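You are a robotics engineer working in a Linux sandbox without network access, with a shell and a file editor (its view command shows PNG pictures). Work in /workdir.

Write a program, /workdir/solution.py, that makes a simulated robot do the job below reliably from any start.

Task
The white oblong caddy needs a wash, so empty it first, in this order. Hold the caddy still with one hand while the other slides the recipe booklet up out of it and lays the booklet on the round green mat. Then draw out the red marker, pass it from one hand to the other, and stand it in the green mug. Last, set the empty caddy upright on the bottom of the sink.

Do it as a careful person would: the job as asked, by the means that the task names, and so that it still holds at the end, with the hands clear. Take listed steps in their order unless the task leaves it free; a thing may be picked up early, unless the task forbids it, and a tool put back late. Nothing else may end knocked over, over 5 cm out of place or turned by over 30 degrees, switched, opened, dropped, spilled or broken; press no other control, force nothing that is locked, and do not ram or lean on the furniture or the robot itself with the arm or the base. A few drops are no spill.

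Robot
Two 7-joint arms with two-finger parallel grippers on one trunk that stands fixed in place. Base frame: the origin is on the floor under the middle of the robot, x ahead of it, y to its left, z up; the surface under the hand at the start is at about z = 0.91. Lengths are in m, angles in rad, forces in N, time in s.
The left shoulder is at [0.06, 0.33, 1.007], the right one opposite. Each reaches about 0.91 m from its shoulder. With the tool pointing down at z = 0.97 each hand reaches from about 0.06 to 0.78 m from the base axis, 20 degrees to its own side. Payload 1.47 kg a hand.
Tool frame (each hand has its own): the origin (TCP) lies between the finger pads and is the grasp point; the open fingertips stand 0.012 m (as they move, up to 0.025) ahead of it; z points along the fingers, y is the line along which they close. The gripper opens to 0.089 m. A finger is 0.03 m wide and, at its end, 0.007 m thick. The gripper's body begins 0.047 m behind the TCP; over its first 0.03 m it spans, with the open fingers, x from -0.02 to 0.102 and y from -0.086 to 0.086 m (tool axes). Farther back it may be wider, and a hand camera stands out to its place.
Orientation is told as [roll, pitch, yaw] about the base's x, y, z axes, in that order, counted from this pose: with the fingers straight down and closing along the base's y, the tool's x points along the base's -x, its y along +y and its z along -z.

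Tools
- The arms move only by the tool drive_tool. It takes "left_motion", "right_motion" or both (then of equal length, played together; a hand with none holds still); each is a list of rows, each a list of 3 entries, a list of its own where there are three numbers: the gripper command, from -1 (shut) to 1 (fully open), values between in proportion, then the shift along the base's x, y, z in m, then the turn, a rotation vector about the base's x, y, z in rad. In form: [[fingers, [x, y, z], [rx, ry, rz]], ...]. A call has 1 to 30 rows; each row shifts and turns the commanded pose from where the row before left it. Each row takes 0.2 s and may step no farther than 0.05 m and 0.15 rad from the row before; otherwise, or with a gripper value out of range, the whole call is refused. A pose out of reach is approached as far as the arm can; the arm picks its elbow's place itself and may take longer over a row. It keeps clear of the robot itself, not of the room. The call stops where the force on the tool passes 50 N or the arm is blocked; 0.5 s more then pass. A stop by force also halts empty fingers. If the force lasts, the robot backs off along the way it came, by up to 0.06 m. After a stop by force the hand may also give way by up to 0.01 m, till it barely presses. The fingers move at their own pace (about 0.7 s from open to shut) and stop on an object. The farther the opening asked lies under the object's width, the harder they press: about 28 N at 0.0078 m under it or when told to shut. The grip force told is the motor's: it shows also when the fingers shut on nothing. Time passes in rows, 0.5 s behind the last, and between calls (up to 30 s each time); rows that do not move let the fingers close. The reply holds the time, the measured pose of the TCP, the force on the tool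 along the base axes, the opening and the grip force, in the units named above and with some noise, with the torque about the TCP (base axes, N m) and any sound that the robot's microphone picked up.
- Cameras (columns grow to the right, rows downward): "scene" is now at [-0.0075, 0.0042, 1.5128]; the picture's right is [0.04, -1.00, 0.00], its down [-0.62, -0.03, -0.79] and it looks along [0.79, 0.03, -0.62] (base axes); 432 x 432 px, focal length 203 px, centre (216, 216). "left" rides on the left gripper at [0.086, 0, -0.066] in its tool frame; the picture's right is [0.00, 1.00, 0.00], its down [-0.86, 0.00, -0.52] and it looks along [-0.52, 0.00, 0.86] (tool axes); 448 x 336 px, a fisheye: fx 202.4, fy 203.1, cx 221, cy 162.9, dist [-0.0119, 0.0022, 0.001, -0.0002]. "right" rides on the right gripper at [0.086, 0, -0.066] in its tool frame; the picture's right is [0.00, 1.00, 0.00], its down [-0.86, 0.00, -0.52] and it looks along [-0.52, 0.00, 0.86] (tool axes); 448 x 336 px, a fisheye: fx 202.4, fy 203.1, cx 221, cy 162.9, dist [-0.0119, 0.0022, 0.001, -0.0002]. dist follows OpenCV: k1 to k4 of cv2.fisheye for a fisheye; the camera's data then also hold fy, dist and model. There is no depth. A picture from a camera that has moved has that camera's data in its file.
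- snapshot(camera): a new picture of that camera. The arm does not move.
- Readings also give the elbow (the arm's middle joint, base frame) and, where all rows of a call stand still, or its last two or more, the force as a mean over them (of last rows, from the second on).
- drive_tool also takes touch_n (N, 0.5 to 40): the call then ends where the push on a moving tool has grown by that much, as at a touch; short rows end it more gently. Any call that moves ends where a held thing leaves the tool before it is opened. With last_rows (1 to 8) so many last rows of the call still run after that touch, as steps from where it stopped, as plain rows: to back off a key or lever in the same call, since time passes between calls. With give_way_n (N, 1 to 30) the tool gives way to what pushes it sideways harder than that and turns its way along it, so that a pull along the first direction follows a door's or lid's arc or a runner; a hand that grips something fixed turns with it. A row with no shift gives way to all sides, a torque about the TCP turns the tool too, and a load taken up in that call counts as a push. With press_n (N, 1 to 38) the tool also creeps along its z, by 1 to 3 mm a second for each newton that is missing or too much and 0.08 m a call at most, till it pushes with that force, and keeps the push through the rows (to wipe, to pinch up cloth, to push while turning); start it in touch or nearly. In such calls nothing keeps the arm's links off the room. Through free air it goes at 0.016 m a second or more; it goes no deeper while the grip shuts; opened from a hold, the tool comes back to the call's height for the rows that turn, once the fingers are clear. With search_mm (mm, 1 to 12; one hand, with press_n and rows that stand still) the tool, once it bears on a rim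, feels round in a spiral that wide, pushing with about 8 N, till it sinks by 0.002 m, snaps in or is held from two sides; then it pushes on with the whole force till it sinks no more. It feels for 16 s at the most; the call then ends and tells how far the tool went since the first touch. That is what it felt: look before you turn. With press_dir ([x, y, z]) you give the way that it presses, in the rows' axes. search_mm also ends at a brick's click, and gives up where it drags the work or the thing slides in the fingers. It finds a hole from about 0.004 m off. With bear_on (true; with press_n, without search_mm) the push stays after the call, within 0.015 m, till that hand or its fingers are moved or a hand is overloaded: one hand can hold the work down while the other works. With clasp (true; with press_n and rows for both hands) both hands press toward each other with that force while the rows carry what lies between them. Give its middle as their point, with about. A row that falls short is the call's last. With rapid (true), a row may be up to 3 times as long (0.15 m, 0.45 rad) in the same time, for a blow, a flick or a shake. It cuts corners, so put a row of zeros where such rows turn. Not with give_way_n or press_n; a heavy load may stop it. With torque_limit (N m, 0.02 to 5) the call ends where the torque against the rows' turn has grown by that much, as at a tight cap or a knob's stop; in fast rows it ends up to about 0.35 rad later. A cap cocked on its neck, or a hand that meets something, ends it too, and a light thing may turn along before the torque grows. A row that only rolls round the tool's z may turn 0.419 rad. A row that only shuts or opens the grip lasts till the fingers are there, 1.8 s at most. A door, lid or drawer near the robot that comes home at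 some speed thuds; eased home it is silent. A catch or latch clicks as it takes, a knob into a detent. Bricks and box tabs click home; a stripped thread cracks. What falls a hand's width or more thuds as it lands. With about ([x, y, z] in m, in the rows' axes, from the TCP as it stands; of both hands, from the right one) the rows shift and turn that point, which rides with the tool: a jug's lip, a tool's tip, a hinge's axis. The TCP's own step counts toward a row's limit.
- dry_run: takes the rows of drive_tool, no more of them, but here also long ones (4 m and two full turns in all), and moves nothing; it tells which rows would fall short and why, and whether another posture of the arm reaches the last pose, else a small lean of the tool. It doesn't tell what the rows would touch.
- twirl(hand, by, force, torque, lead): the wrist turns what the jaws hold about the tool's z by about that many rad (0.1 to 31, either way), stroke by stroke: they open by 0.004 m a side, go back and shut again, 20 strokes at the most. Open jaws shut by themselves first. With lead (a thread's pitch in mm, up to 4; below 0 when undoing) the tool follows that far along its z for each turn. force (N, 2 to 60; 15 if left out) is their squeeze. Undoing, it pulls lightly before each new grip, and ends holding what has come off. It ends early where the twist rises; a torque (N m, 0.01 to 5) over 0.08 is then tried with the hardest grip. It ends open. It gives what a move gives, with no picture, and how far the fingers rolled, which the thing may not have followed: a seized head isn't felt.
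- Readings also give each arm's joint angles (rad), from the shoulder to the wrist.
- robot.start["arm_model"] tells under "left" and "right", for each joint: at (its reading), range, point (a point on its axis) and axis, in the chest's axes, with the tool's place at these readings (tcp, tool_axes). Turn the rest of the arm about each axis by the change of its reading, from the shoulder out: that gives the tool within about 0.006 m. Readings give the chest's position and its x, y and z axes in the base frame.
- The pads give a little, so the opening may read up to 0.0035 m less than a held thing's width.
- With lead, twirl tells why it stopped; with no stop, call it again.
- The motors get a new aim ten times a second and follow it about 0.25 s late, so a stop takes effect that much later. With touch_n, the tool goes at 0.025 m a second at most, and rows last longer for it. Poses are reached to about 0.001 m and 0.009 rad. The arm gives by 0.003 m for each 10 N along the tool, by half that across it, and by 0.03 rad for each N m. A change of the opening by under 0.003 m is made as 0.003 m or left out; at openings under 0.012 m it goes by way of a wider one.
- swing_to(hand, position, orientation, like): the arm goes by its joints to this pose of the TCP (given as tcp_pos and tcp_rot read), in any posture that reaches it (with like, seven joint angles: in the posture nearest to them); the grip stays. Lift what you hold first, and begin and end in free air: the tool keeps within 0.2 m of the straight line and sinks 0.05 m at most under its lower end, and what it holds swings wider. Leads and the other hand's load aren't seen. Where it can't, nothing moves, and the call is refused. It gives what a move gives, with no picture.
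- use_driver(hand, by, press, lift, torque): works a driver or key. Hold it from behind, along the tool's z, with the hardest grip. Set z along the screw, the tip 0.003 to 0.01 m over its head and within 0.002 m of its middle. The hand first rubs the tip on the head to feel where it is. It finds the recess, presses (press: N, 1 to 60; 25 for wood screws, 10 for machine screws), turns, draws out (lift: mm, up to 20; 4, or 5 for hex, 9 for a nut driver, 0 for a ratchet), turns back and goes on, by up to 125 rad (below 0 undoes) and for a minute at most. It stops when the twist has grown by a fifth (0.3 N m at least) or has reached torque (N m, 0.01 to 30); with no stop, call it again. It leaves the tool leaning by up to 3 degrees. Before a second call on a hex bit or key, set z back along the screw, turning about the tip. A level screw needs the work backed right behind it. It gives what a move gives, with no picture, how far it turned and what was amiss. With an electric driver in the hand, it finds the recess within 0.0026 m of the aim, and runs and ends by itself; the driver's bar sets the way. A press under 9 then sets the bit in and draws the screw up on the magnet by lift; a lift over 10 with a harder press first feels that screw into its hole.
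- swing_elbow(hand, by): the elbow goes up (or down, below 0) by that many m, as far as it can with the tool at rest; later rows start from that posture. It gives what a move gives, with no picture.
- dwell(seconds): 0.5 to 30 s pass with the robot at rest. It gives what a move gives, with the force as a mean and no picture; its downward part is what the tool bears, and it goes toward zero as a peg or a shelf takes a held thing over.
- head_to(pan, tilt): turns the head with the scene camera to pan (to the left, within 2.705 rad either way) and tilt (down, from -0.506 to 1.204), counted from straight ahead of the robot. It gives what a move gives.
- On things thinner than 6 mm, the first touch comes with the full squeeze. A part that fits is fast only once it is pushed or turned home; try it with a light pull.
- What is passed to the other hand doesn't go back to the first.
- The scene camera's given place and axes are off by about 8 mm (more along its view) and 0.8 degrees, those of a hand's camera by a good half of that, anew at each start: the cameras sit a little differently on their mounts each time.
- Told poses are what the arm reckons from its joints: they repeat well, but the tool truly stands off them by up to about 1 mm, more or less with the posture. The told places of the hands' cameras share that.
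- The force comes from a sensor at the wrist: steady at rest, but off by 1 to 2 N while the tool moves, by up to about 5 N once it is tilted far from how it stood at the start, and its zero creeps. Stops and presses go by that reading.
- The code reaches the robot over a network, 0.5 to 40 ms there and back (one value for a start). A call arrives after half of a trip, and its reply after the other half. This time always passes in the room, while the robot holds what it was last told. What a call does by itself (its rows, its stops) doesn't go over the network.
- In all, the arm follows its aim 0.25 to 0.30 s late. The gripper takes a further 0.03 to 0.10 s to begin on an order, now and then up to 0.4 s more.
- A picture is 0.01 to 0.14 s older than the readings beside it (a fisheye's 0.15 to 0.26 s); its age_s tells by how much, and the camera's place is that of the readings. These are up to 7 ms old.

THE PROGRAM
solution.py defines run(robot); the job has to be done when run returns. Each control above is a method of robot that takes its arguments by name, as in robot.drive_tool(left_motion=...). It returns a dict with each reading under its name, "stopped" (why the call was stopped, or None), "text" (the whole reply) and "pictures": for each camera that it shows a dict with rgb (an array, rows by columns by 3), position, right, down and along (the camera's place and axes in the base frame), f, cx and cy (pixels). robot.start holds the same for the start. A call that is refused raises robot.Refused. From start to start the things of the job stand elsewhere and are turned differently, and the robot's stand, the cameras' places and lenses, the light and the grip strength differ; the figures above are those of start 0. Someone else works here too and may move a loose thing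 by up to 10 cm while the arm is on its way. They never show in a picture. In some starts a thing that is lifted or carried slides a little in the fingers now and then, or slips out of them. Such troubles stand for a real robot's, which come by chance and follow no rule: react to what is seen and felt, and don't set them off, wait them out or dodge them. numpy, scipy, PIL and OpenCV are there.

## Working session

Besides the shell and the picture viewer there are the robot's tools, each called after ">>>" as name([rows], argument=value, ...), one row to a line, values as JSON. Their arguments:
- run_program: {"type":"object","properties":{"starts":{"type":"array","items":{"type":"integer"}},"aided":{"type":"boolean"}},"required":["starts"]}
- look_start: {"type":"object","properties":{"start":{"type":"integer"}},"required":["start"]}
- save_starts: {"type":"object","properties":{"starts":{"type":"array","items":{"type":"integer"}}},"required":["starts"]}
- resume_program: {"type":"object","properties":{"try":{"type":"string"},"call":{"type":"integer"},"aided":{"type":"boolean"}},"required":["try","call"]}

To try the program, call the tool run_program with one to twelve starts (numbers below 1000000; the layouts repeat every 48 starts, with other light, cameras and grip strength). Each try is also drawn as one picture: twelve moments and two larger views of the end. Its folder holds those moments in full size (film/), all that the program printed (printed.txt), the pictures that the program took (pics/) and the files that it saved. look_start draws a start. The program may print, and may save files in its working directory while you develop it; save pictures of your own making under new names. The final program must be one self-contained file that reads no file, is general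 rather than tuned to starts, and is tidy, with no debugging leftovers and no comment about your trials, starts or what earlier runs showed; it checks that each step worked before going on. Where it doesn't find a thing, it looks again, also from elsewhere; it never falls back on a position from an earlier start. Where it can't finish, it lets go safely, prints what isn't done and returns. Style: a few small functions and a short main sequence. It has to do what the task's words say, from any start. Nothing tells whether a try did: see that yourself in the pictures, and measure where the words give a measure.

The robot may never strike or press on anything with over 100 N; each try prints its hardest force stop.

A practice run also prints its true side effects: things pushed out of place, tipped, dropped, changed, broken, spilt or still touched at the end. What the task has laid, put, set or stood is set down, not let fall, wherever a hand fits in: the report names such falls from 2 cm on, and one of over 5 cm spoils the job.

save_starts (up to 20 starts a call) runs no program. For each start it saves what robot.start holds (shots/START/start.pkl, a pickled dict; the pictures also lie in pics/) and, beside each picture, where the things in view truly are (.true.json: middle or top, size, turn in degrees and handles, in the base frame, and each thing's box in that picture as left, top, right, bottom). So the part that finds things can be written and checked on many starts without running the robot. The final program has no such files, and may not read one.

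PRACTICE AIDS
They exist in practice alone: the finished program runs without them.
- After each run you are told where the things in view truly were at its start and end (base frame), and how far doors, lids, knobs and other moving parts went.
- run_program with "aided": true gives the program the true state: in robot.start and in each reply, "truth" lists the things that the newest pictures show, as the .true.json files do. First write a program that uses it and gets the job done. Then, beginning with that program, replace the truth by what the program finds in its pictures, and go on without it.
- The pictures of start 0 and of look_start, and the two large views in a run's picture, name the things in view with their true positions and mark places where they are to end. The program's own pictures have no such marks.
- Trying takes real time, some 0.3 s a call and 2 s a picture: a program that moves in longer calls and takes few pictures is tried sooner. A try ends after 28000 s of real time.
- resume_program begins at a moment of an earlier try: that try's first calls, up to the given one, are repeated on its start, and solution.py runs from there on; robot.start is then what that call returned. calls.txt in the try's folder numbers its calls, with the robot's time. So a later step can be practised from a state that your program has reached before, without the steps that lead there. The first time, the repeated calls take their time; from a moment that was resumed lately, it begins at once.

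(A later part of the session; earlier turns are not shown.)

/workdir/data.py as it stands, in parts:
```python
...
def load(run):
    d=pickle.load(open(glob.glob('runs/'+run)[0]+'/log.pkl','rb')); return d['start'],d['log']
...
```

```bash
cd /workdir && cat data.py dev.py show.py fake.py sum.sh ed.py t5.py mk.py; ls runs; cat runs/009_start5/dbg.txt | cut -c1-220 | head -120
```

```text
import glob,pickle,numpy as np,solution as S
from dev import *
def load(run):
    d=pickle.load(open(glob.glob('runs/'+run)[0]+'/log.pkl','rb')); return d['start'],d['log']
def tpose(T,name):
    if name=='caddy': c=T['white recipe caddy']; return S.shift(c['centre'][:2],c['centre'][2]-0.047)@S.turn(S.Z,c['yaw'])
    if name=='mat': return S.shift(T['green trivet_goal']['top'][:2],0.91)
    if name=='sink': return S.shift(T['sink bowl inside_goal']['top'][:2],0.91)
    if name=='mug':
        if 'mug_goal' in T: return S.shift(T['mug_goal']['top'][:2],0.91)
        m=T['mug'];a=np.radians(m['yaw']);return S.shift(np.array(m['centre'][:2])-0.018*np.array([np.cos(a),np.sin(a)]),0.91)
def spheres(start,e):
    out=[]
    for h in ('left','right'):
        A=S.Arm(h,start);a=e['arms'][h];A.q=a['q'];A.width=max(a['width'],0.001);out.append(A.spheres())
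    return np.vstack(out)
def views(st,L,i,cams=('scene','left','right')):
    return [S.View(L[i]['pics'][c]).prepare(S.View(L[0]['pics'][c]).tint(),spheres(st,L[i])) for c in cams]
def err(p,t):
    d=S.step_between(t,p);return '%4.0f %4.0f %4.0f'%(d[0]*1000,d[1]*1000,np.degrees(d[5]))
def draw(v,shape,pose,col=(255,0,255),im=None):
    im=v.picture['rgb'].copy() if im is None else im
    loc=S.inv(v.pose)@pose;eye=S.inv(loc)[:3,3]
    for c,P in shape:
        f=[P[:,k]@eye>(P[:,0]*P[:,k]).sum(1) for k in (2,3)]
        for a,b in v.pixels(S.placed(loc,P[f[0]!=f[1],:2])): cv2.line(im,tuple(np.int32(np.clip(a,-3e3,3e3)*16)),tuple(np.int32(np.clip(b,-3e3,3e3)*16)),col,1,cv2.LINE_AA,4)
    return im
S.DBG.note=lambda *a:None
_c={}
def calib(st,L):
    k=id(L)
    if k not in _c:
        _c.clear();C={'scene':np.eye(4)};rng=np.random.default_rng(0)
        for h in ('left','right'):
            v=S.View(st['pictures'][h]);v.prepare(S.View(L[0]['pics'][h]).tint(),np.array([[9,9,9,.1]]));C[h]=S.mount_error(v,S.Arm(h,st),rng)
        _c[k]=C
    return _c[k]
def cviews(st,L,i,cams=('scene','left','right'),cal=True):
    out=[]
    for c in cams:
        v=S.View(L[i]['pics'][c])
        if cal: v.pose=v.pose@calib(st,L)[c]
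        out.append(v.prepare(S.View(L[0]['pics'][c]).tint(),spheres(st,L[i])))
    return out
def live(L,i):
    T=dict(L[i]['truth']);return T
import numpy as np, cv2, pickle
from scipy.spatial.transform import Rotation as Rot
np.set_printoptions(precision=4,suppress=True,linewidth=170)
R0=np.diag([-1.,1,-1])
def rot(r,h): return Rot.from_euler('xyz',r[h+'_tcp_rot']).as_matrix()@R0
def project(p,X):
    d=(np.asarray(X,float)-p['position'])@np.array([p['right'],p['down'],p['along']]).T
    if 'dist' not in p: return np.stack([p['cx']+p['f']*d[...,0]/d[...,2],p['cy']+p['f']*d[...,1]/d[...,2]],-1)
    r=np.hypot(d[...,0],d[...,1])+1e-12; th=np.arctan2(r,d[...,2]); k=p['dist']
    s=th*(1+k[0]*th**2+k[1]*th**4+k[2]*th**6+k[3]*th**8)/r
    return np.stack([p['cx']+p['f']*s*d[...,0],p['cy']+p['fy']*s*d[...,1]],-1)
def ortho(p,o,ex,ey,xr,yr,res=0.0005,grid=0.02):
    xs=np.arange(xr[0],xr[1],res);ys=np.arange(yr[0],yr[1],res)
    X=np.array(o)+xs[None,:,None]*np.array(ex)+ys[:,None,None]*np.array(ey)
    uv=project(p,X).astype(np.float32)
    im=cv2.remap(np.ascontiguousarray(p['rgb']),uv[...,0],uv[...,1],cv2.INTER_CUBIC)
    if grid:
        ov=im.copy()
        for k in range(int(np.ceil(xr[0]/grid)),int(xr[1]/grid)+1):
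            c=int(round((k*grid-xr[0])/res)); cv2.line(ov,(c,0),(c,len(ys)),(255,0,0) if k==0 else (0,120,255),1); cv2.putText(im,f'{k*grid*100:.0f}',(c+1,10),0,0.35,(255,0,0)); cv2.putText(ov,f'{k*grid*100:.0f}',(c+1,10),0,0.35,(255,0,0))
        for k in range(int(np.ceil(yr[0]/grid)),int(yr[1]/grid)+1):
            c=int(round((k*grid-yr[0])/res)); cv2.line(ov,(0,c),(len(xs),c),(255,0,0) if k==0 else (0,120,255),1); cv2.putText(im,f'{k*grid*100:.0f}',(1,c-1),0,0.35,(255,0,0)); cv2.putText(ov,f'{k*grid*100:.0f}',(1,c-1),0,0.35,(255,0,0))
        im=cv2.addWeighted(im,0.6,ov,0.4,0)
    return im
def mont(ims,nc,path):
    h=max(i.shape[0] for i in ims);w=max(i.shape[1] for i in ims)
    M=np.zeros((h*((len(ims)+nc-1)//nc),w*nc,3),np.uint8)
    for k,i in enumerate(ims): M[(k//nc)*h:(k//nc)*h+i.shape[0],(k%nc)*w:(k%nc)*w+i.shape[1]]=i
    cv2.imwrite(path,M[...,::-1])
import sys,glob
from dev import *
run=glob.glob('runs/'+sys.argv[1]+'*')[0]
L=pickle.load(open(run+'/log.pkl','rb'))['log']
ims=[]
for a in sys.argv[2].split(','):
    i=int(a.rstrip('slr'))
    for c in ('scene','left','right'):
        if c[0] in a and c in L[i]['pics']:
            im=L[i]['pics'][c]['rgb'].copy()
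            if c=='scene': im=np.ascontiguousarray(im[40:376])
            cv2.putText(im,f"{i}{c[0]} {L[i]['tag']}",(3,14),0,0.5,(255,0,0)); ims.append(im)
mont(ims,int(sys.argv[3]) if len(sys.argv)>3 else 4,'v/a.png')
import pickle,sys,time,numpy as np
import solution as S
ALL=pickle.load(open('all.pkl','rb'))
class Fake:
    class Refused(Exception): pass
    def __init__(s,n):
        s.start=pickle.load(open(f'shots/{n}/start.pkl','rb')); T=dict(ALL[n]); c=T['white recipe caddy']
        if 'mug' not in T and 'mug_goal' not in T: T['mug_goal']=dict(name='mug',top=[c['centre'][0]+0.22,c['centre'][1]-0.02,0.917])
        s.start['truth']=list(T.values()); s.r=dict(s.start); s.A={h:S.Arm(h,s.start) for h in ('left','right')}; s.t=0
    def head_to(s,pan,tilt): return dict(s.r)
    def snapshot(s,camera): return dict(pictures={camera:None})
    def drive_tool(s,touch_n=None,**k):
        for key,rows in k.items():
            if not key.endswith('motion'): continue
            h=key.split('_')[0];A=s.A[h];assert len(rows)<=30
            for g,d,w in rows:
                assert np.linalg.norm(d)<=0.05 and np.linalg.norm(w)<=0.15,(d,w)
                for _ in range(2):
                    A.pose=S.stepped(A.pose,np.r_[d,w]/2); q,m=A.toward(A.q[None],A.pose[None],3); A.q=q[0]
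                    if m[0]>0.003 or (A.q<A.limits[:,0]).any() or (A.q>A.limits[:,1]).any(): print('!!LIMIT',h,A.q,m)
            s.t+=0.2*len(rows)+0.5
            s.r.update({h+'_joint angles':A.q.tolist(),h+'_tcp_pos':A.pose[:3,3].round(4).tolist(),h+'_width':max((g+1)/2*0.089,0.01),'time':s.t,
              h+'_tcp_rot':S.Rotation.from_matrix(A.pose[:3,:3]*[-1,1,-1]).as_euler('xyz').tolist()})
        s.r.pop('arm_model',0); s.r.pop('truth',0)
        return dict(s.r)
def slid(job):
    c=job.at['caddy'];S.DBG.truth['white recipe caddy']=dict(centre=c[:3,3].tolist(),yaw=np.degrees(np.arctan2(c[1,0],c[0,0])));print('   # slid to',c[:2,3].round(3),round(S.DBG.truth['white recipe caddy']['yaw']))
S.DBG.slid=slid
if __name__=='__main__':
    for n in map(int,sys.argv[1:]):
        S.DBG.truth={};S.DBG.console=True;S.DBG.end=lambda job:None;t=time.time();print('=== start',n)
        S.run(Fake(n));print('took',round(time.time()-t,1),'sim',round(S.DBG.t))
cat "$@" | awk '/=== start/{printf "\n%s:",$3} /# plan/{printf " %s%s",substr($3,1,1),$5} /LIMIT/{printf " LIMIT"} /out of reach|slid|Not done|Error/{printf " [%s]",$0} /took/{printf " (%s,%s)",$2,$4}' | sort -n; echo
def sub(f,a,b):
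    s=open(f).read(); assert s.count(a)==1,(f,a,s.count(a)); open(f,'w').write(s.replace(a,b))
from data import *
import sys
cases=pickle.load(open('cases.pkl','rb'));rng=np.random.default_rng(0)
for var in sys.argv[1:]:
    S.LAM,S.MU,S.CAP,S.W['red'],S.W['shade']=eval(var);E=[]
    for name,t,inside,h,P,sp in cases:
        V=[]
        for p,pose,tint in P: v=S.View(p);v.pose=pose;V.append(v.prepare(tint,sp))
        shape=S.SHAPES['caddy']+[S.CONTENTS[k] for k in inside]
        r=np.arange(-.075,.076,.025);c=t@S.spots(r+.009,r-.008,0,range(-100,81,24));row=[]
        for vs in ([V[h]],V):
            p,q,s=S.fit(vs,shape,c,S.SWIVEL,(0.014,0.008,0.004,0.002),rng);d=S.step_between(t,p);row.append(np.linalg.norm(d[:2])*1000+abs(d[5])*60)
        E.append(row)
    E=np.array(E);print(var,np.percentile(E,[50,90],axis=0).T.round(1).ravel(),[[f'{c[0]}:{e:.0f}' for c,e in zip(cases,E[:,k]) if e>10] for k in(0,1)],flush=True)
from data import *
cases=[]
for run in sorted(glob.glob('runs/009*')):
    st,L=load(run[5:]);inside=['booklet','marker']
    for i,e in enumerate(L):
        tag=e['tag']
        if tag=='booklet out':inside=['marker']
        if tag=='marker out':inside=[]
        if not(tag in('survey','locate caddy','caddy set') or tag=='locate marker' and inside):continue
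        t=tpose(e['truth'],'caddy');h=min((1,2),key=lambda h:np.linalg.norm(e['arms'][('','left','right')[h]]['pose'][:3,3]-t[:3,3]))
        cases.append((run[14:]+'/'+str(i),t,list(inside),h,[(v.picture,v.pose,S.View(L[0]['pics'][c]).tint()) for v,c in zip(cviews(st,L,i),('scene','left','right'))],spheres(st,e)))
pickle.dump(cases,open('cases.pkl','wb'));print(len(cases))
002_start1
005_start0
006_start0
007_start1
008_start16
009_start12
009_start17
009_start2
009_start21
009_start26
009_start3
009_start30
009_start4
009_start5
009_start6
009_start7
009_start9
   # plan left 0 0.6
   3.7 l n=6  p=[0.2995, 0.2502, 1.27] w=0.0889 F=[0.5, -0.6, -1.1] q=[0.88, -0.72, -0.17, 1.78, -0.3, 1.87, -2.52]  
   # plan right 0 0.6
   6.2 r n=6  p=[0.2997, -0.2502, 1.2694] w=0.0889 F=[-0.2, -0.1, 0.5] q=[0.88, -0.73, -0.17, 1.79, -0.3, 1.86, -2.51]  
   look 0 survey {'white reci': ([0.397, -0.026, 0.957], -58.0, 0), 'recipe boo': ([0.411, -0.003, 1.017], -58.0, 11), 'red marker': ([0.398, -0.056, 0.962], -58.0, 32), 'marker cap': ([0.415, -0.083, 1.012], -58.0, 32)}
   # plan left 59 5.3
  17.5 l n=28  p=[0.3376, 0.0688, 1.0313] w=0.0889 F=[2.3, -1.8, -1.8] q=[0.63, -0.86, 0.12, 2.88, 0.87, 0.38, -0.96]  
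   look 1 locate caddy {'white reci': ([0.397, -0.026, 0.957], -58.0, 0), 'recipe boo': ([0.411, -0.003, 1.017], -58.0, 11), 'red marker': ([0.398, -0.056, 0.962], -58.0, 32), 'marker cap': ([0.415, -0.083, 1.012], -58.0
  18.6 l n=2  p=[0.3374, 0.0686, 1.0323] w=0.0889 F=[2.0, -1.4, -2.0] q=[0.63, -0.86, 0.11, 2.88, 0.87, 0.38, -0.97]  
  21.8 l n=4 {'touch_n': 6} p=[0.3648, 0.0271, 0.9895] w=0.0889 F=[2.0, -1.3, -2.2] q=[0.96, -0.51, -0.05, 2.76, 1.22, 0.07, -1.3]  
  23.5 l n=1  p=[0.3646, 0.0268, 0.9897] w=0.0581 F=[1.9, -1.7, -1.4] q=[0.96, -0.51, -0.05, 2.76, 1.22, 0.07, -1.3]  
   # caddy gripped True
   # plan right 22 1.8
  30.4 r n=15  p=[0.4538, -0.0317, 1.1703] w=0.0802 F=[-0.1, 0.0, 0.7] q=[0.7, 0.3, -0.26, 1.06, 0.34, 1.95, -1.58]  
   look 2 locate booklet {'white reci': ([0.397, -0.026, 0.957], -58.0, 0), 'recipe boo': ([0.411, -0.003, 1.017], -58.0, 12), 'red marker': ([0.398, -0.057, 0.961], -43.0, 32), 'marker cap': ([0.414, -0.084, 1.011], -43
  31.5 r n=2  p=[0.4537, -0.0318, 1.1702] w=0.0802 F=[0.0, -0.3, 0.4] q=[0.7, 0.3, -0.26, 1.08, 0.34, 1.95, -1.57]  
  34.7 r n=4 {'touch_n': 6} p=[0.436, -0.0221, 1.1075] w=0.0802 F=[0.2, 0.2, 1.0] q=[0.75, 0.17, -0.23, 1.44, 0.3, 1.71, -1.57]  
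  36.0 r n=1  p=[0.4359, -0.022, 1.1076] w=0.0061 F=[-0.4, -0.2, 1.1] q=[0.75, 0.17, -0.23, 1.43, 0.3, 1.71, -1.57]  
   # booklet gripped True 22
  39.0 r n=12  p=[0.4331, -0.0252, 1.2295] w=0.0061 F=[-0.3, -0.1, -0.6] q=[0.68, 0.3, -0.22, 0.9, 0.36, 2.04, -1.5]  
   look 3 booklet out {'white reci': ([0.398, -0.026, 0.957], -58.0, 0), 'recipe boo': ([0.411, -0.005, 1.138], -58.0, 5), 'red marker': ([0.398, -0.056, 0.961], -43.0, 33), 'marker cap': ([0.414, -0.084, 1.011], -43.0, 
   # plan right 36 12.9
  48.0 r n=28  p=[0.4285, -0.2108, 1.2655] w=0.0061 F=[-0.1, -0.2, -0.2] q=[0.41, 0.29, -0.63, 0.87, 0.72, 2.45, 0.46]  
  54.2 r n=28  p=[0.4396, -0.2795, 1.1003] w=0.0061 F=[0.0, -0.2, 0.2] q=[0.55, 0.32, -0.92, 1.5, 0.66, 2.24, 2.1]  
   look 4 locate mat {'white reci': ([0.398, -0.026, 0.957], -58.0, 0), 'recipe boo': ([0.385, -0.23, 1.039], 33.0, 52), 'red marker': ([0.398, -0.056, 0.961], -43.0, 33), 'marker cap': ([0.414, -0.084, 1.011], -43.0, 33
  55.5 r n=3  p=[0.4393, -0.2808, 1.066] w=0.0061 F=[0.0, -0.4, 0.4] q=[0.61, 0.32, -0.96, 1.6, 0.64, 2.16, 2.05]  
  57.9 r n=13 {'touch_n': 3} p=[0.4394, -0.2801, 1.0452] w=0.0061 F=[0.4, 0.1, 1.4] q=[0.61, 0.33, -0.95, 1.65, 0.63, 2.11, 2.02] STOP stopped in row 9 (right hand): the force on the tool changed by as much as was asked;
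   look 5 booklet touch {'white reci': ([0.398, -0.026, 0.957], -58.0, 0), 'recipe boo': ([0.384, -0.231, 0.984], 33.0, 52), 'red marker': ([0.398, -0.056, 0.961], -43.0, 33), 'marker cap': ([0.414, -0.084, 1.011], -43.0
   # reach 0.20180279423795328 0.20922514443418178
  59.1 r n=1  p=[0.4394, -0.2801, 1.0451] w=0.0422 F=[0.1, -0.2, 0.6] q=[0.61, 0.33, -0.95, 1.66, 0.63, 2.1, 2.02]  
  62.1 r n=12  p=[0.4614, -0.3022, 0.9573] w=0.0422 F=[0.1, -0.2, 0.5] q=[0.5, 0.52, -0.88, 1.68, 0.67, 2.0, 1.86]  
   look 6 booklet low {'white reci': ([0.397, -0.026, 0.957], -58.0, 0), 'recipe boo': ([0.395, -0.241, 0.931], 32.0, 81), 'red marker': ([0.398, -0.056, 0.961], -43.0, 33), 'marker cap': ([0.414, -0.084, 1.011], -43.0, 
  65.2 r n=12  p=[0.4944, -0.3347, 0.9572] w=0.0422 F=[-0.1, 0.0, 0.8] q=[0.34, 0.66, -0.84, 1.46, 0.7, 2.1, 1.82]  
  66.5 r n=4  p=[0.4938, -0.3353, 1.0181] w=0.0422 F=[0.0, -0.2, 0.6] q=[0.31, 0.61, -0.84, 1.35, 0.7, 2.22, 1.9]  
   look 7 booklet laid {'white reci': ([0.398, -0.026, 0.957], -58.0, 0), 'recipe boo': ([0.397, -0.24, 0.919], 33.0, 90), 'red marker': ([0.398, -0.056, 0.961], -43.0, 33), 'marker cap': ([0.414, -0.084, 1.011], -43.0, 
  67.8 l n=1  p=[0.3646, 0.0269, 0.9897] w=0.0889 F=[2.2, -1.2, -1.9] q=[0.96, -0.51, -0.06, 2.76, 1.23, 0.06, -1.31]  
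  69.6 l n=6  p=[0.3365, 0.0726, 1.0342] w=0.0889 F=[2.1, -1.7, -2.3] q=[0.61, -0.88, 0.12, 2.88, 0.87, 0.4, -0.97]  
   # plan right 30 0.9
  74.8 r n=18  p=[0.36, -0.3296, 1.2698] w=0.0889 F=[-0.4, -0.1, 0.2] q=[0.63, -0.64, -0.29, 1.74, -0.27, 1.77, 1.86]  
   # plan left 40 3.2
  80.5 l n=21  p=[0.407, -0.0701, 1.0862] w=0.0456 F=[1.3, -0.4, -1.1] q=[0.31, -0.15, 0.48, 1.98, 0.19, 0.9, -0.3]  
   look 8 locate marker {'white reci': ([0.398, -0.026, 0.957], -58.0, 0), 'recipe boo': ([0.397, -0.24, 0.919], 33.0, 90), 'red marker': ([0.398, -0.056, 0.961], -43.0, 33), 'marker cap': ([0.414, -0.084, 1.011], -43.0,
  81.6 l n=2  p=[0.4079, -0.0703, 1.0863] w=0.0456 F=[1.1, -0.2, -0.7] q=[0.31, -0.14, 0.48, 1.97, 0.19, 0.91, -0.29]  
  84.2 l n=3 {'touch_n': 6} p=[0.4179, -0.0866, 1.0412] w=0.0456 F=[1.2, -0.6, -0.8] q=[0.32, -0.05, 0.51, 2.01, 0.13, 0.79, -0.25]  
  85.3 l n=1  p=[0.4179, -0.0863, 1.0409] w=0.0148 F=[1.3, -0.2, -1.1] q=[0.32, -0.05, 0.51, 2.01, 0.13, 0.78, -0.25]  
   # marker gripped True 40
  88.1 l n=12  p=[0.4546, -0.1442, 1.149] w=0.0 F=[1.3, -0.5, -1.0] q=[0.39, 0.21, 0.54, 1.44, -0.07, 1.12, -0.1] STOP stopped in row 12 (left hand): the held thing left the tool; the commanded pose is now the measured o
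   look 9 marker out {'white reci': ([0.398, -0.026, 0.957], -58.0, 0), 'recipe boo': ([0.397, -0.24, 0.919], 33.0, 90), 'red marker': ([0.434, -0.11, 1.04], -48.0, 29), 'marker cap': ([0.45, -0.135, 1.092], -48.0, 29), 
   # prices [3.8 4.  4.6 5.8 5.2 9.7 6.9 inf 9.7 inf]
   # plan left 70 11.3
 101.5 l n=15  p=[0.4739, -0.0408, 1.1759] w=0.0 F=[1.9, -1.2, -1.7] q=[0.29, -0.21, 0.37, 1.93, 0.26, 0.76, -0.57]  
   # plan right 63 11.6
 107.0 r n=20  p=[0.5126, -0.1009, 1.1479] w=0.0399 F=[0.0, -0.1, 1.4] q=[0.55, 0.41, -0.74, 1.54, 1.37, 2.12, 0.9]  
   look 10 locate marker {'white reci': ([0.398, -0.026, 0.957], -58.0, 0), 'recipe boo': ([0.397, -0.24, 0.919], 33.0, 90), 'red marker': ([0.434, -0.11, 1.04], -48.0, 29), 'marker cap': ([0.45, -0.135, 1.092], -48.0, 2
 108.1 r n=2  p=[0.5125, -0.1009, 1.1475] w=0.0399 F=[0.2, 0.0, 1.1] q=[0.56, 0.4, -0.74, 1.55, 1.36, 2.11, 0.9]  
 111.3 r n=4 {'touch_n': 6} p=[0.4851, -0.0434, 1.1315] w=0.0399 F=[-0.1, 0.1, 1.4] q=[0.68, 0.31, -0.69, 1.69, 1.35, 1.95, 0.89]  
 112.4 r n=1  p=[0.4852, -0.0436, 1.1315] w=0.0 F=[-0.1, 0.2, 1.3] q=[0.68, 0.31, -0.69, 1.69, 1.35, 1.95, 0.89]  
   # marker taken False 6 (0.044, -58)
   look 11 marker both {'white reci': ([0.398, -0.026, 0.957], -58.0, 0), 'recipe boo': ([0.397, -0.24, 0.919], 33.0, 90), 'red marker': ([0.434, -0.11, 1.04], -48.0, 29), 'marker cap': ([0.45, -0.135, 1.092], -48.0, 29)
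 113.5 l n=1  p=[0.4738, -0.041, 1.176] w=0.03 F=[2.1, -1.0, -1.8] q=[0.29, -0.21, 0.37, 1.93, 0.26, 0.76, -0.57]  
 115.3 l n=6  p=[0.4451, -0.0084, 1.2307] w=0.03 F=[1.9, -1.2, -1.7] q=[0.29, -0.34, 0.31, 1.88, 0.29, 0.94, -0.6]  
   look 12 marker passed {'white reci': ([0.398, -0.026, 0.957], -58.0, 0), 'recipe boo': ([0.397, -0.24, 0.919], 33.0, 90), 'red marker': ([0.434, -0.11, 1.04], -48.0, 29), 'marker cap': ([0.45, -0.135, 1.092], -48.0, 2
   # plan left 21 0.5
 119.0 l n=11  p=[0.3603, 0.25, 1.2703] w=0.0889 F=[0.4, -0.7, -1.2] q=[0.12, -0.56, 0.11, 1.72, 0.01, 1.72, -0.57]  
   # plan right 18 6.8
 122.9 r n=10  p=[0.6243, -0.103, 1.1339] w=0.0 F=[0.2, 0.2, 1.2] q=[0.67, 0.41, -0.82, 1.41, 1.22, 1.61, 1.39]  
   look 13 locate mug {'white reci': ([0.398, -0.026, 0.957], -58.0, 0), 'recipe boo': ([0.397, -0.24, 0.919], 33.0, 90), 'red marker': ([0.434, -0.11, 1.04], -48.0, 29), 'marker cap': ([0.45, -0.135, 1.092], -48.0, 29),
 124.4 r n=4  p=[0.6243, -0.0426, 1.128] w=0.0 F=[-0.2, 0.1, 0.8] q=[0.77, 0.44, -0.81, 1.4, 1.25, 1.52, 1.45]  
 126.6 r n=8  p=[0.6241, -0.0425, 1.0481] w=0.0 F=[-0.2, 0.0, 1.0] q=[0.78, 0.46, -0.76, 1.56, 1.28, 1.41, 1.29]  
 130.3 r n=16 {'touch_n': 3} p=[0.6237, -0.0431, 1.006] w=0.0 F=[-0.1, -0.1, 1.1] q=[0.79, 0.51, -0.77, 1.63, 1.33, 1.38, 1.2]  
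   # short of floor -0.007763018930044833
   look 14 marker in {'white reci': ([0.398, -0.026, 0.957], -58.0, 0), 'recipe boo': ([0.397, -0.24, 0.919], 33.0, 90), 'red marker': ([0.434, -0.11, 1.04], -48.0, 29), 'mug': ([0.617, -0.022, 0.957], 113.0, 0), 'marker
 131.4 r n=1  p=[0.6237, -0.0431, 1.0062] w=0.022 F=[0.0, 0.2, 1.8] q=[0.79, 0.51, -0.77, 1.63, 1.33, 1.38, 1.2]  
 133.6 r n=8  p=[0.6242, -0.092, 1.0421] w=0.022 F=[0.1, 0.1, 1.0] q=[0.72, 0.45, -0.8, 1.6, 1.26, 1.48, 1.22]  
   look 15 marker stood {'white reci': ([0.398, -0.026, 0.957], -58.0, 0), 'recipe boo': ([0.397, -0.24, 0.919], 33.0, 90), 'red marker': ([0.434, -0.11, 1.04], -48.0, 29), 'mug': ([0.617, -0.022, 0.957], 113.0, 0), 'mar
   # plan right 29 1.0
 140.0 r n=24  p=[0.3599, -0.3295, 1.2702] w=0.0889 F=[-0.4, 0.1, 0.6] q=[0.75, -0.66, -0.34, 1.73, -0.33, 1.79, 1.13]  
   # plan left 7 1.4
 144.2 l n=14  p=[0.3982, -0.026, 1.0493] w=0.0889 F=[-0.1, 0.2, 0.4] q=[0.31, 0.05, 0.52, 1.75, -0.03, 1.35, -0.18]  
   look 16 locate caddy {'white reci': ([0.398, -0.026, 0.957], -58.0, 0), 'recipe boo': ([0.397, -0.24, 0.919], 33.0, 90), 'red marker': ([0.434, -0.11, 1.04], -48.0, 29), 'marker cap': ([0.45, -0.135, 1.092], -48.0, 29
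 145.3 l n=2  p=[0.3975, -0.0255, 1.0506] w=0.0889 F=[0.3, 0.1, 0.0] q=[0.3, 0.04, 0.52, 1.76, -0.01, 1.34, -0.19]  
 148.5 l n=4 {'touch_n': 6} p=[0.398, -0.0264, 0.9852] w=0.0889 F=[0.1, 0.0, 0.2] q=[0.31, 0.07, 0.52, 1.91, -0.04, 1.17, -0.18]  
     extra {'heard': 'thud, thud'}
 150.2 l n=1  p=[0.398, -0.0265, 0.9851] w=0.0581 F=[-0.6, 0.9, 2.2] q=[0.31, 0.07, 0.52, 1.92, -0.04, 1.17, -0.18]  
   MOVED white recipe caddy [0.398, -0.026, 0.957] -58.0 -> [0.398, -0.025, 1.007] -58.0
 151.8 l n=5  p=[0.3985, -0.0255, 1.0353] w=0.0581 F=[0.2, 0.4, -4.0] q=[0.31, 0.05, 0.51, 1.8, -0.03, 1.31, -0.18]  
   # plan left 94 1.7
   MOVED white recipe caddy [0.398, -0.025, 1.007] -58.0 -> [0.557, 0.345, 0.99] 0.0
 157.9 l n=15  p=[0.557, 0.3448, 1.0241] w=0.0581 F=[0.0, -0.1, -4.0] q=[-0.11, 0.06, 0.08, 1.8, -0.01, 1.28, -0.03]  
   look 17 over sink {'white reci': ([0.557, 0.345, 0.991], 0.0, 0), 'recipe boo': ([0.397, -0.24, 0.919], 33.0, 90), 'red marker': ([0.481, -0.185, 0.917], -144.0, 89), 'mug': ([0.617, -0.022, 0.957], 113.0, 0), 'marker
   MOVED white recipe caddy [0.557, 0.345, 0.991] 0.0 -> [0.557, 0.344, 0.807] 0.0
 161.4 l n=14  p=[0.5572, 0.3443, 0.8404] w=0.0581 F=[0.1, -0.1, -4.0] q=[-0.1, 0.26, 0.07, 2.1, -0.03, 0.78, -0.01]  
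   MOVED white recipe caddy [0.557, 0.344, 0.807] 0.0 -> [0.557, 0.344, 0.787] 0.0
 163.8 l n=15 {'touch_n': 4} p=[0.5578, 0.3443, 0.8211] w=0.0581 F=[-0.3, 0.0, -2.7] q=[-0.1, 0.3, 0.07, 2.12, -0.03, 0.73, -0.01] STOP stopped in row 9 (left hand): the force on the tool changed by as much as was asked;
   # short of floor 0.006000000000000116
 164.8 l n=1  p=[0.5571, 0.3443, 0.821] w=0.0794 F=[0.5, -0.1, 0.2] q=[-0.1, 0.3, 0.07, 2.12, -0.03, 0.72, -0.01]  
 167.6 l n=11  p=[0.5569, 0.345, 1.0252] w=0.0794 F=[-0.1, 0.1, 0.2] q=[-0.1, 0.06, 0.07, 1.8, -0.0, 1.28, -0.03]  
   look 18 caddy set {'white reci': ([0.557, 0.344, 0.787], 0.0, 0), 'recipe boo': ([0.397, -0.24, 0.919], 33.0, 90), 'red marker': ([0.481, -0.185, 0.917], -144.0, 89), 'mug': ([0.617, -0.022, 0.957], 113.0, 0), 'marker
   # plan left 28 0.6
 171.7 l n=13  p=[0.3598, 0.3303, 1.27] w=0.0889 F=[0.3, -0.8, -0.7] q=[-0.06, -0.59, 0.03, 1.74, 0.03, 1.73, -0.02]  
real 234.55637454986572
   look 19 end {'white reci': ([0.557, 0.344, 0.787], 0.0, 0), 'recipe boo': ([0.397, -0.24, 0.919], 33.0, 90), 'red marker': ([0.481, -0.185, 0.917], -144.0, 89), 'marker cap': ([0.513, -0.235, 0.918], -144.0, 89)}
```

View /workdir/start0/pics/000_scene.png

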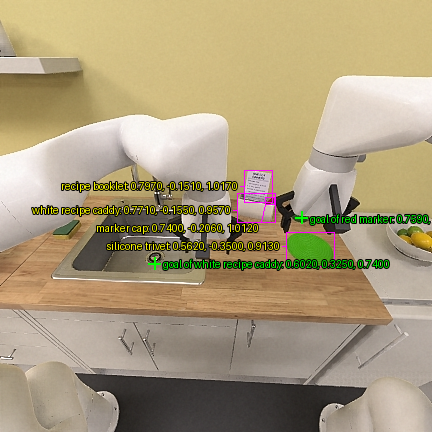

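```bash
cd /workdir && python3 show.py 009_start5 0slr,8l,9sl,10r,11r,17s,19slr 4 && ls runs/009_start5 && cat runs/009_start5/printed.txt | head; python3 - <<'E'
import pickle
A=pickle.load(open('all.pkl','rb'))
for k,v in A[5].items(): print(k,v)
E
```

```text
calls.txt
dbg.txt
film
film.png
log.pkl
pics
printed.txt
solution.py
white recipe caddy {'name': 'white recipe caddy', 'centre': [0.397, -0.026, 0.957], 'size': [0.165, 0.058, 0.094], 'yaw': -58.0, 'tilt': 0, 'foot_top_z': [0.91, 1.004], 'box': [124, 107, 203, 181]}
recipe booklet {'name': 'recipe booklet', 'centre': [0.411, -0.003, 1.017], 'size': [0.105, 0.006, 0.205], 'yaw': -58.0, 'tilt': 11, 'foot_top_z': [0.916, 1.118], 'box': [141, 133, 191, 217]}
green trivet_goal {'name': 'green trivet', 'top': [0.402, -0.25, 0.916], 'size': [0.13, 0.13], 'yaw': 90.0}
red marker {'name': 'red marker', 'centre': [0.398, -0.056, 0.962], 'size': [0.013, 0.013, 0.102], 'yaw': -58.0, 'tilt': 32, 'foot_top_z': [0.915, 1.008], 'box': [139, 141, 156, 158]}
sink bowl inside_goal {'name': 'sink bowl inside', 'top': [0.602, 0.425, 0.74], 'size': [0.436, 0.346], 'yaw': -90.0}
marker cap {'name': 'marker cap', 'centre': [0.415, -0.083, 1.012], 'size': [0.015, 0.015, 0.049], 'yaw': -58.0, 'tilt': 32, 'foot_top_z': [0.987, 1.036], 'box': [122, 153, 142, 175]}
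silicone trivet {'name': 'silicone trivet', 'centre': [0.402, -0.25, 0.913], 'size': [0.179, 0.179, 0.006], 'yaw': 90.0, 'tilt': 0, 'foot_top_z': [0.91, 0.916], 'box': [67, 104, 123, 169]}
mug {'name': 'mug', 'centre': [0.617, -0.022, 0.957], 'size': [0.116, 0.078, 0.095], 'yaw': 113.0, 'tilt': 0, 'foot_top_z': [0.91, 1.005], 'handles': [[0.596, 0.028, 0.965]], 'box': [154, 198, 198, 241]}
```

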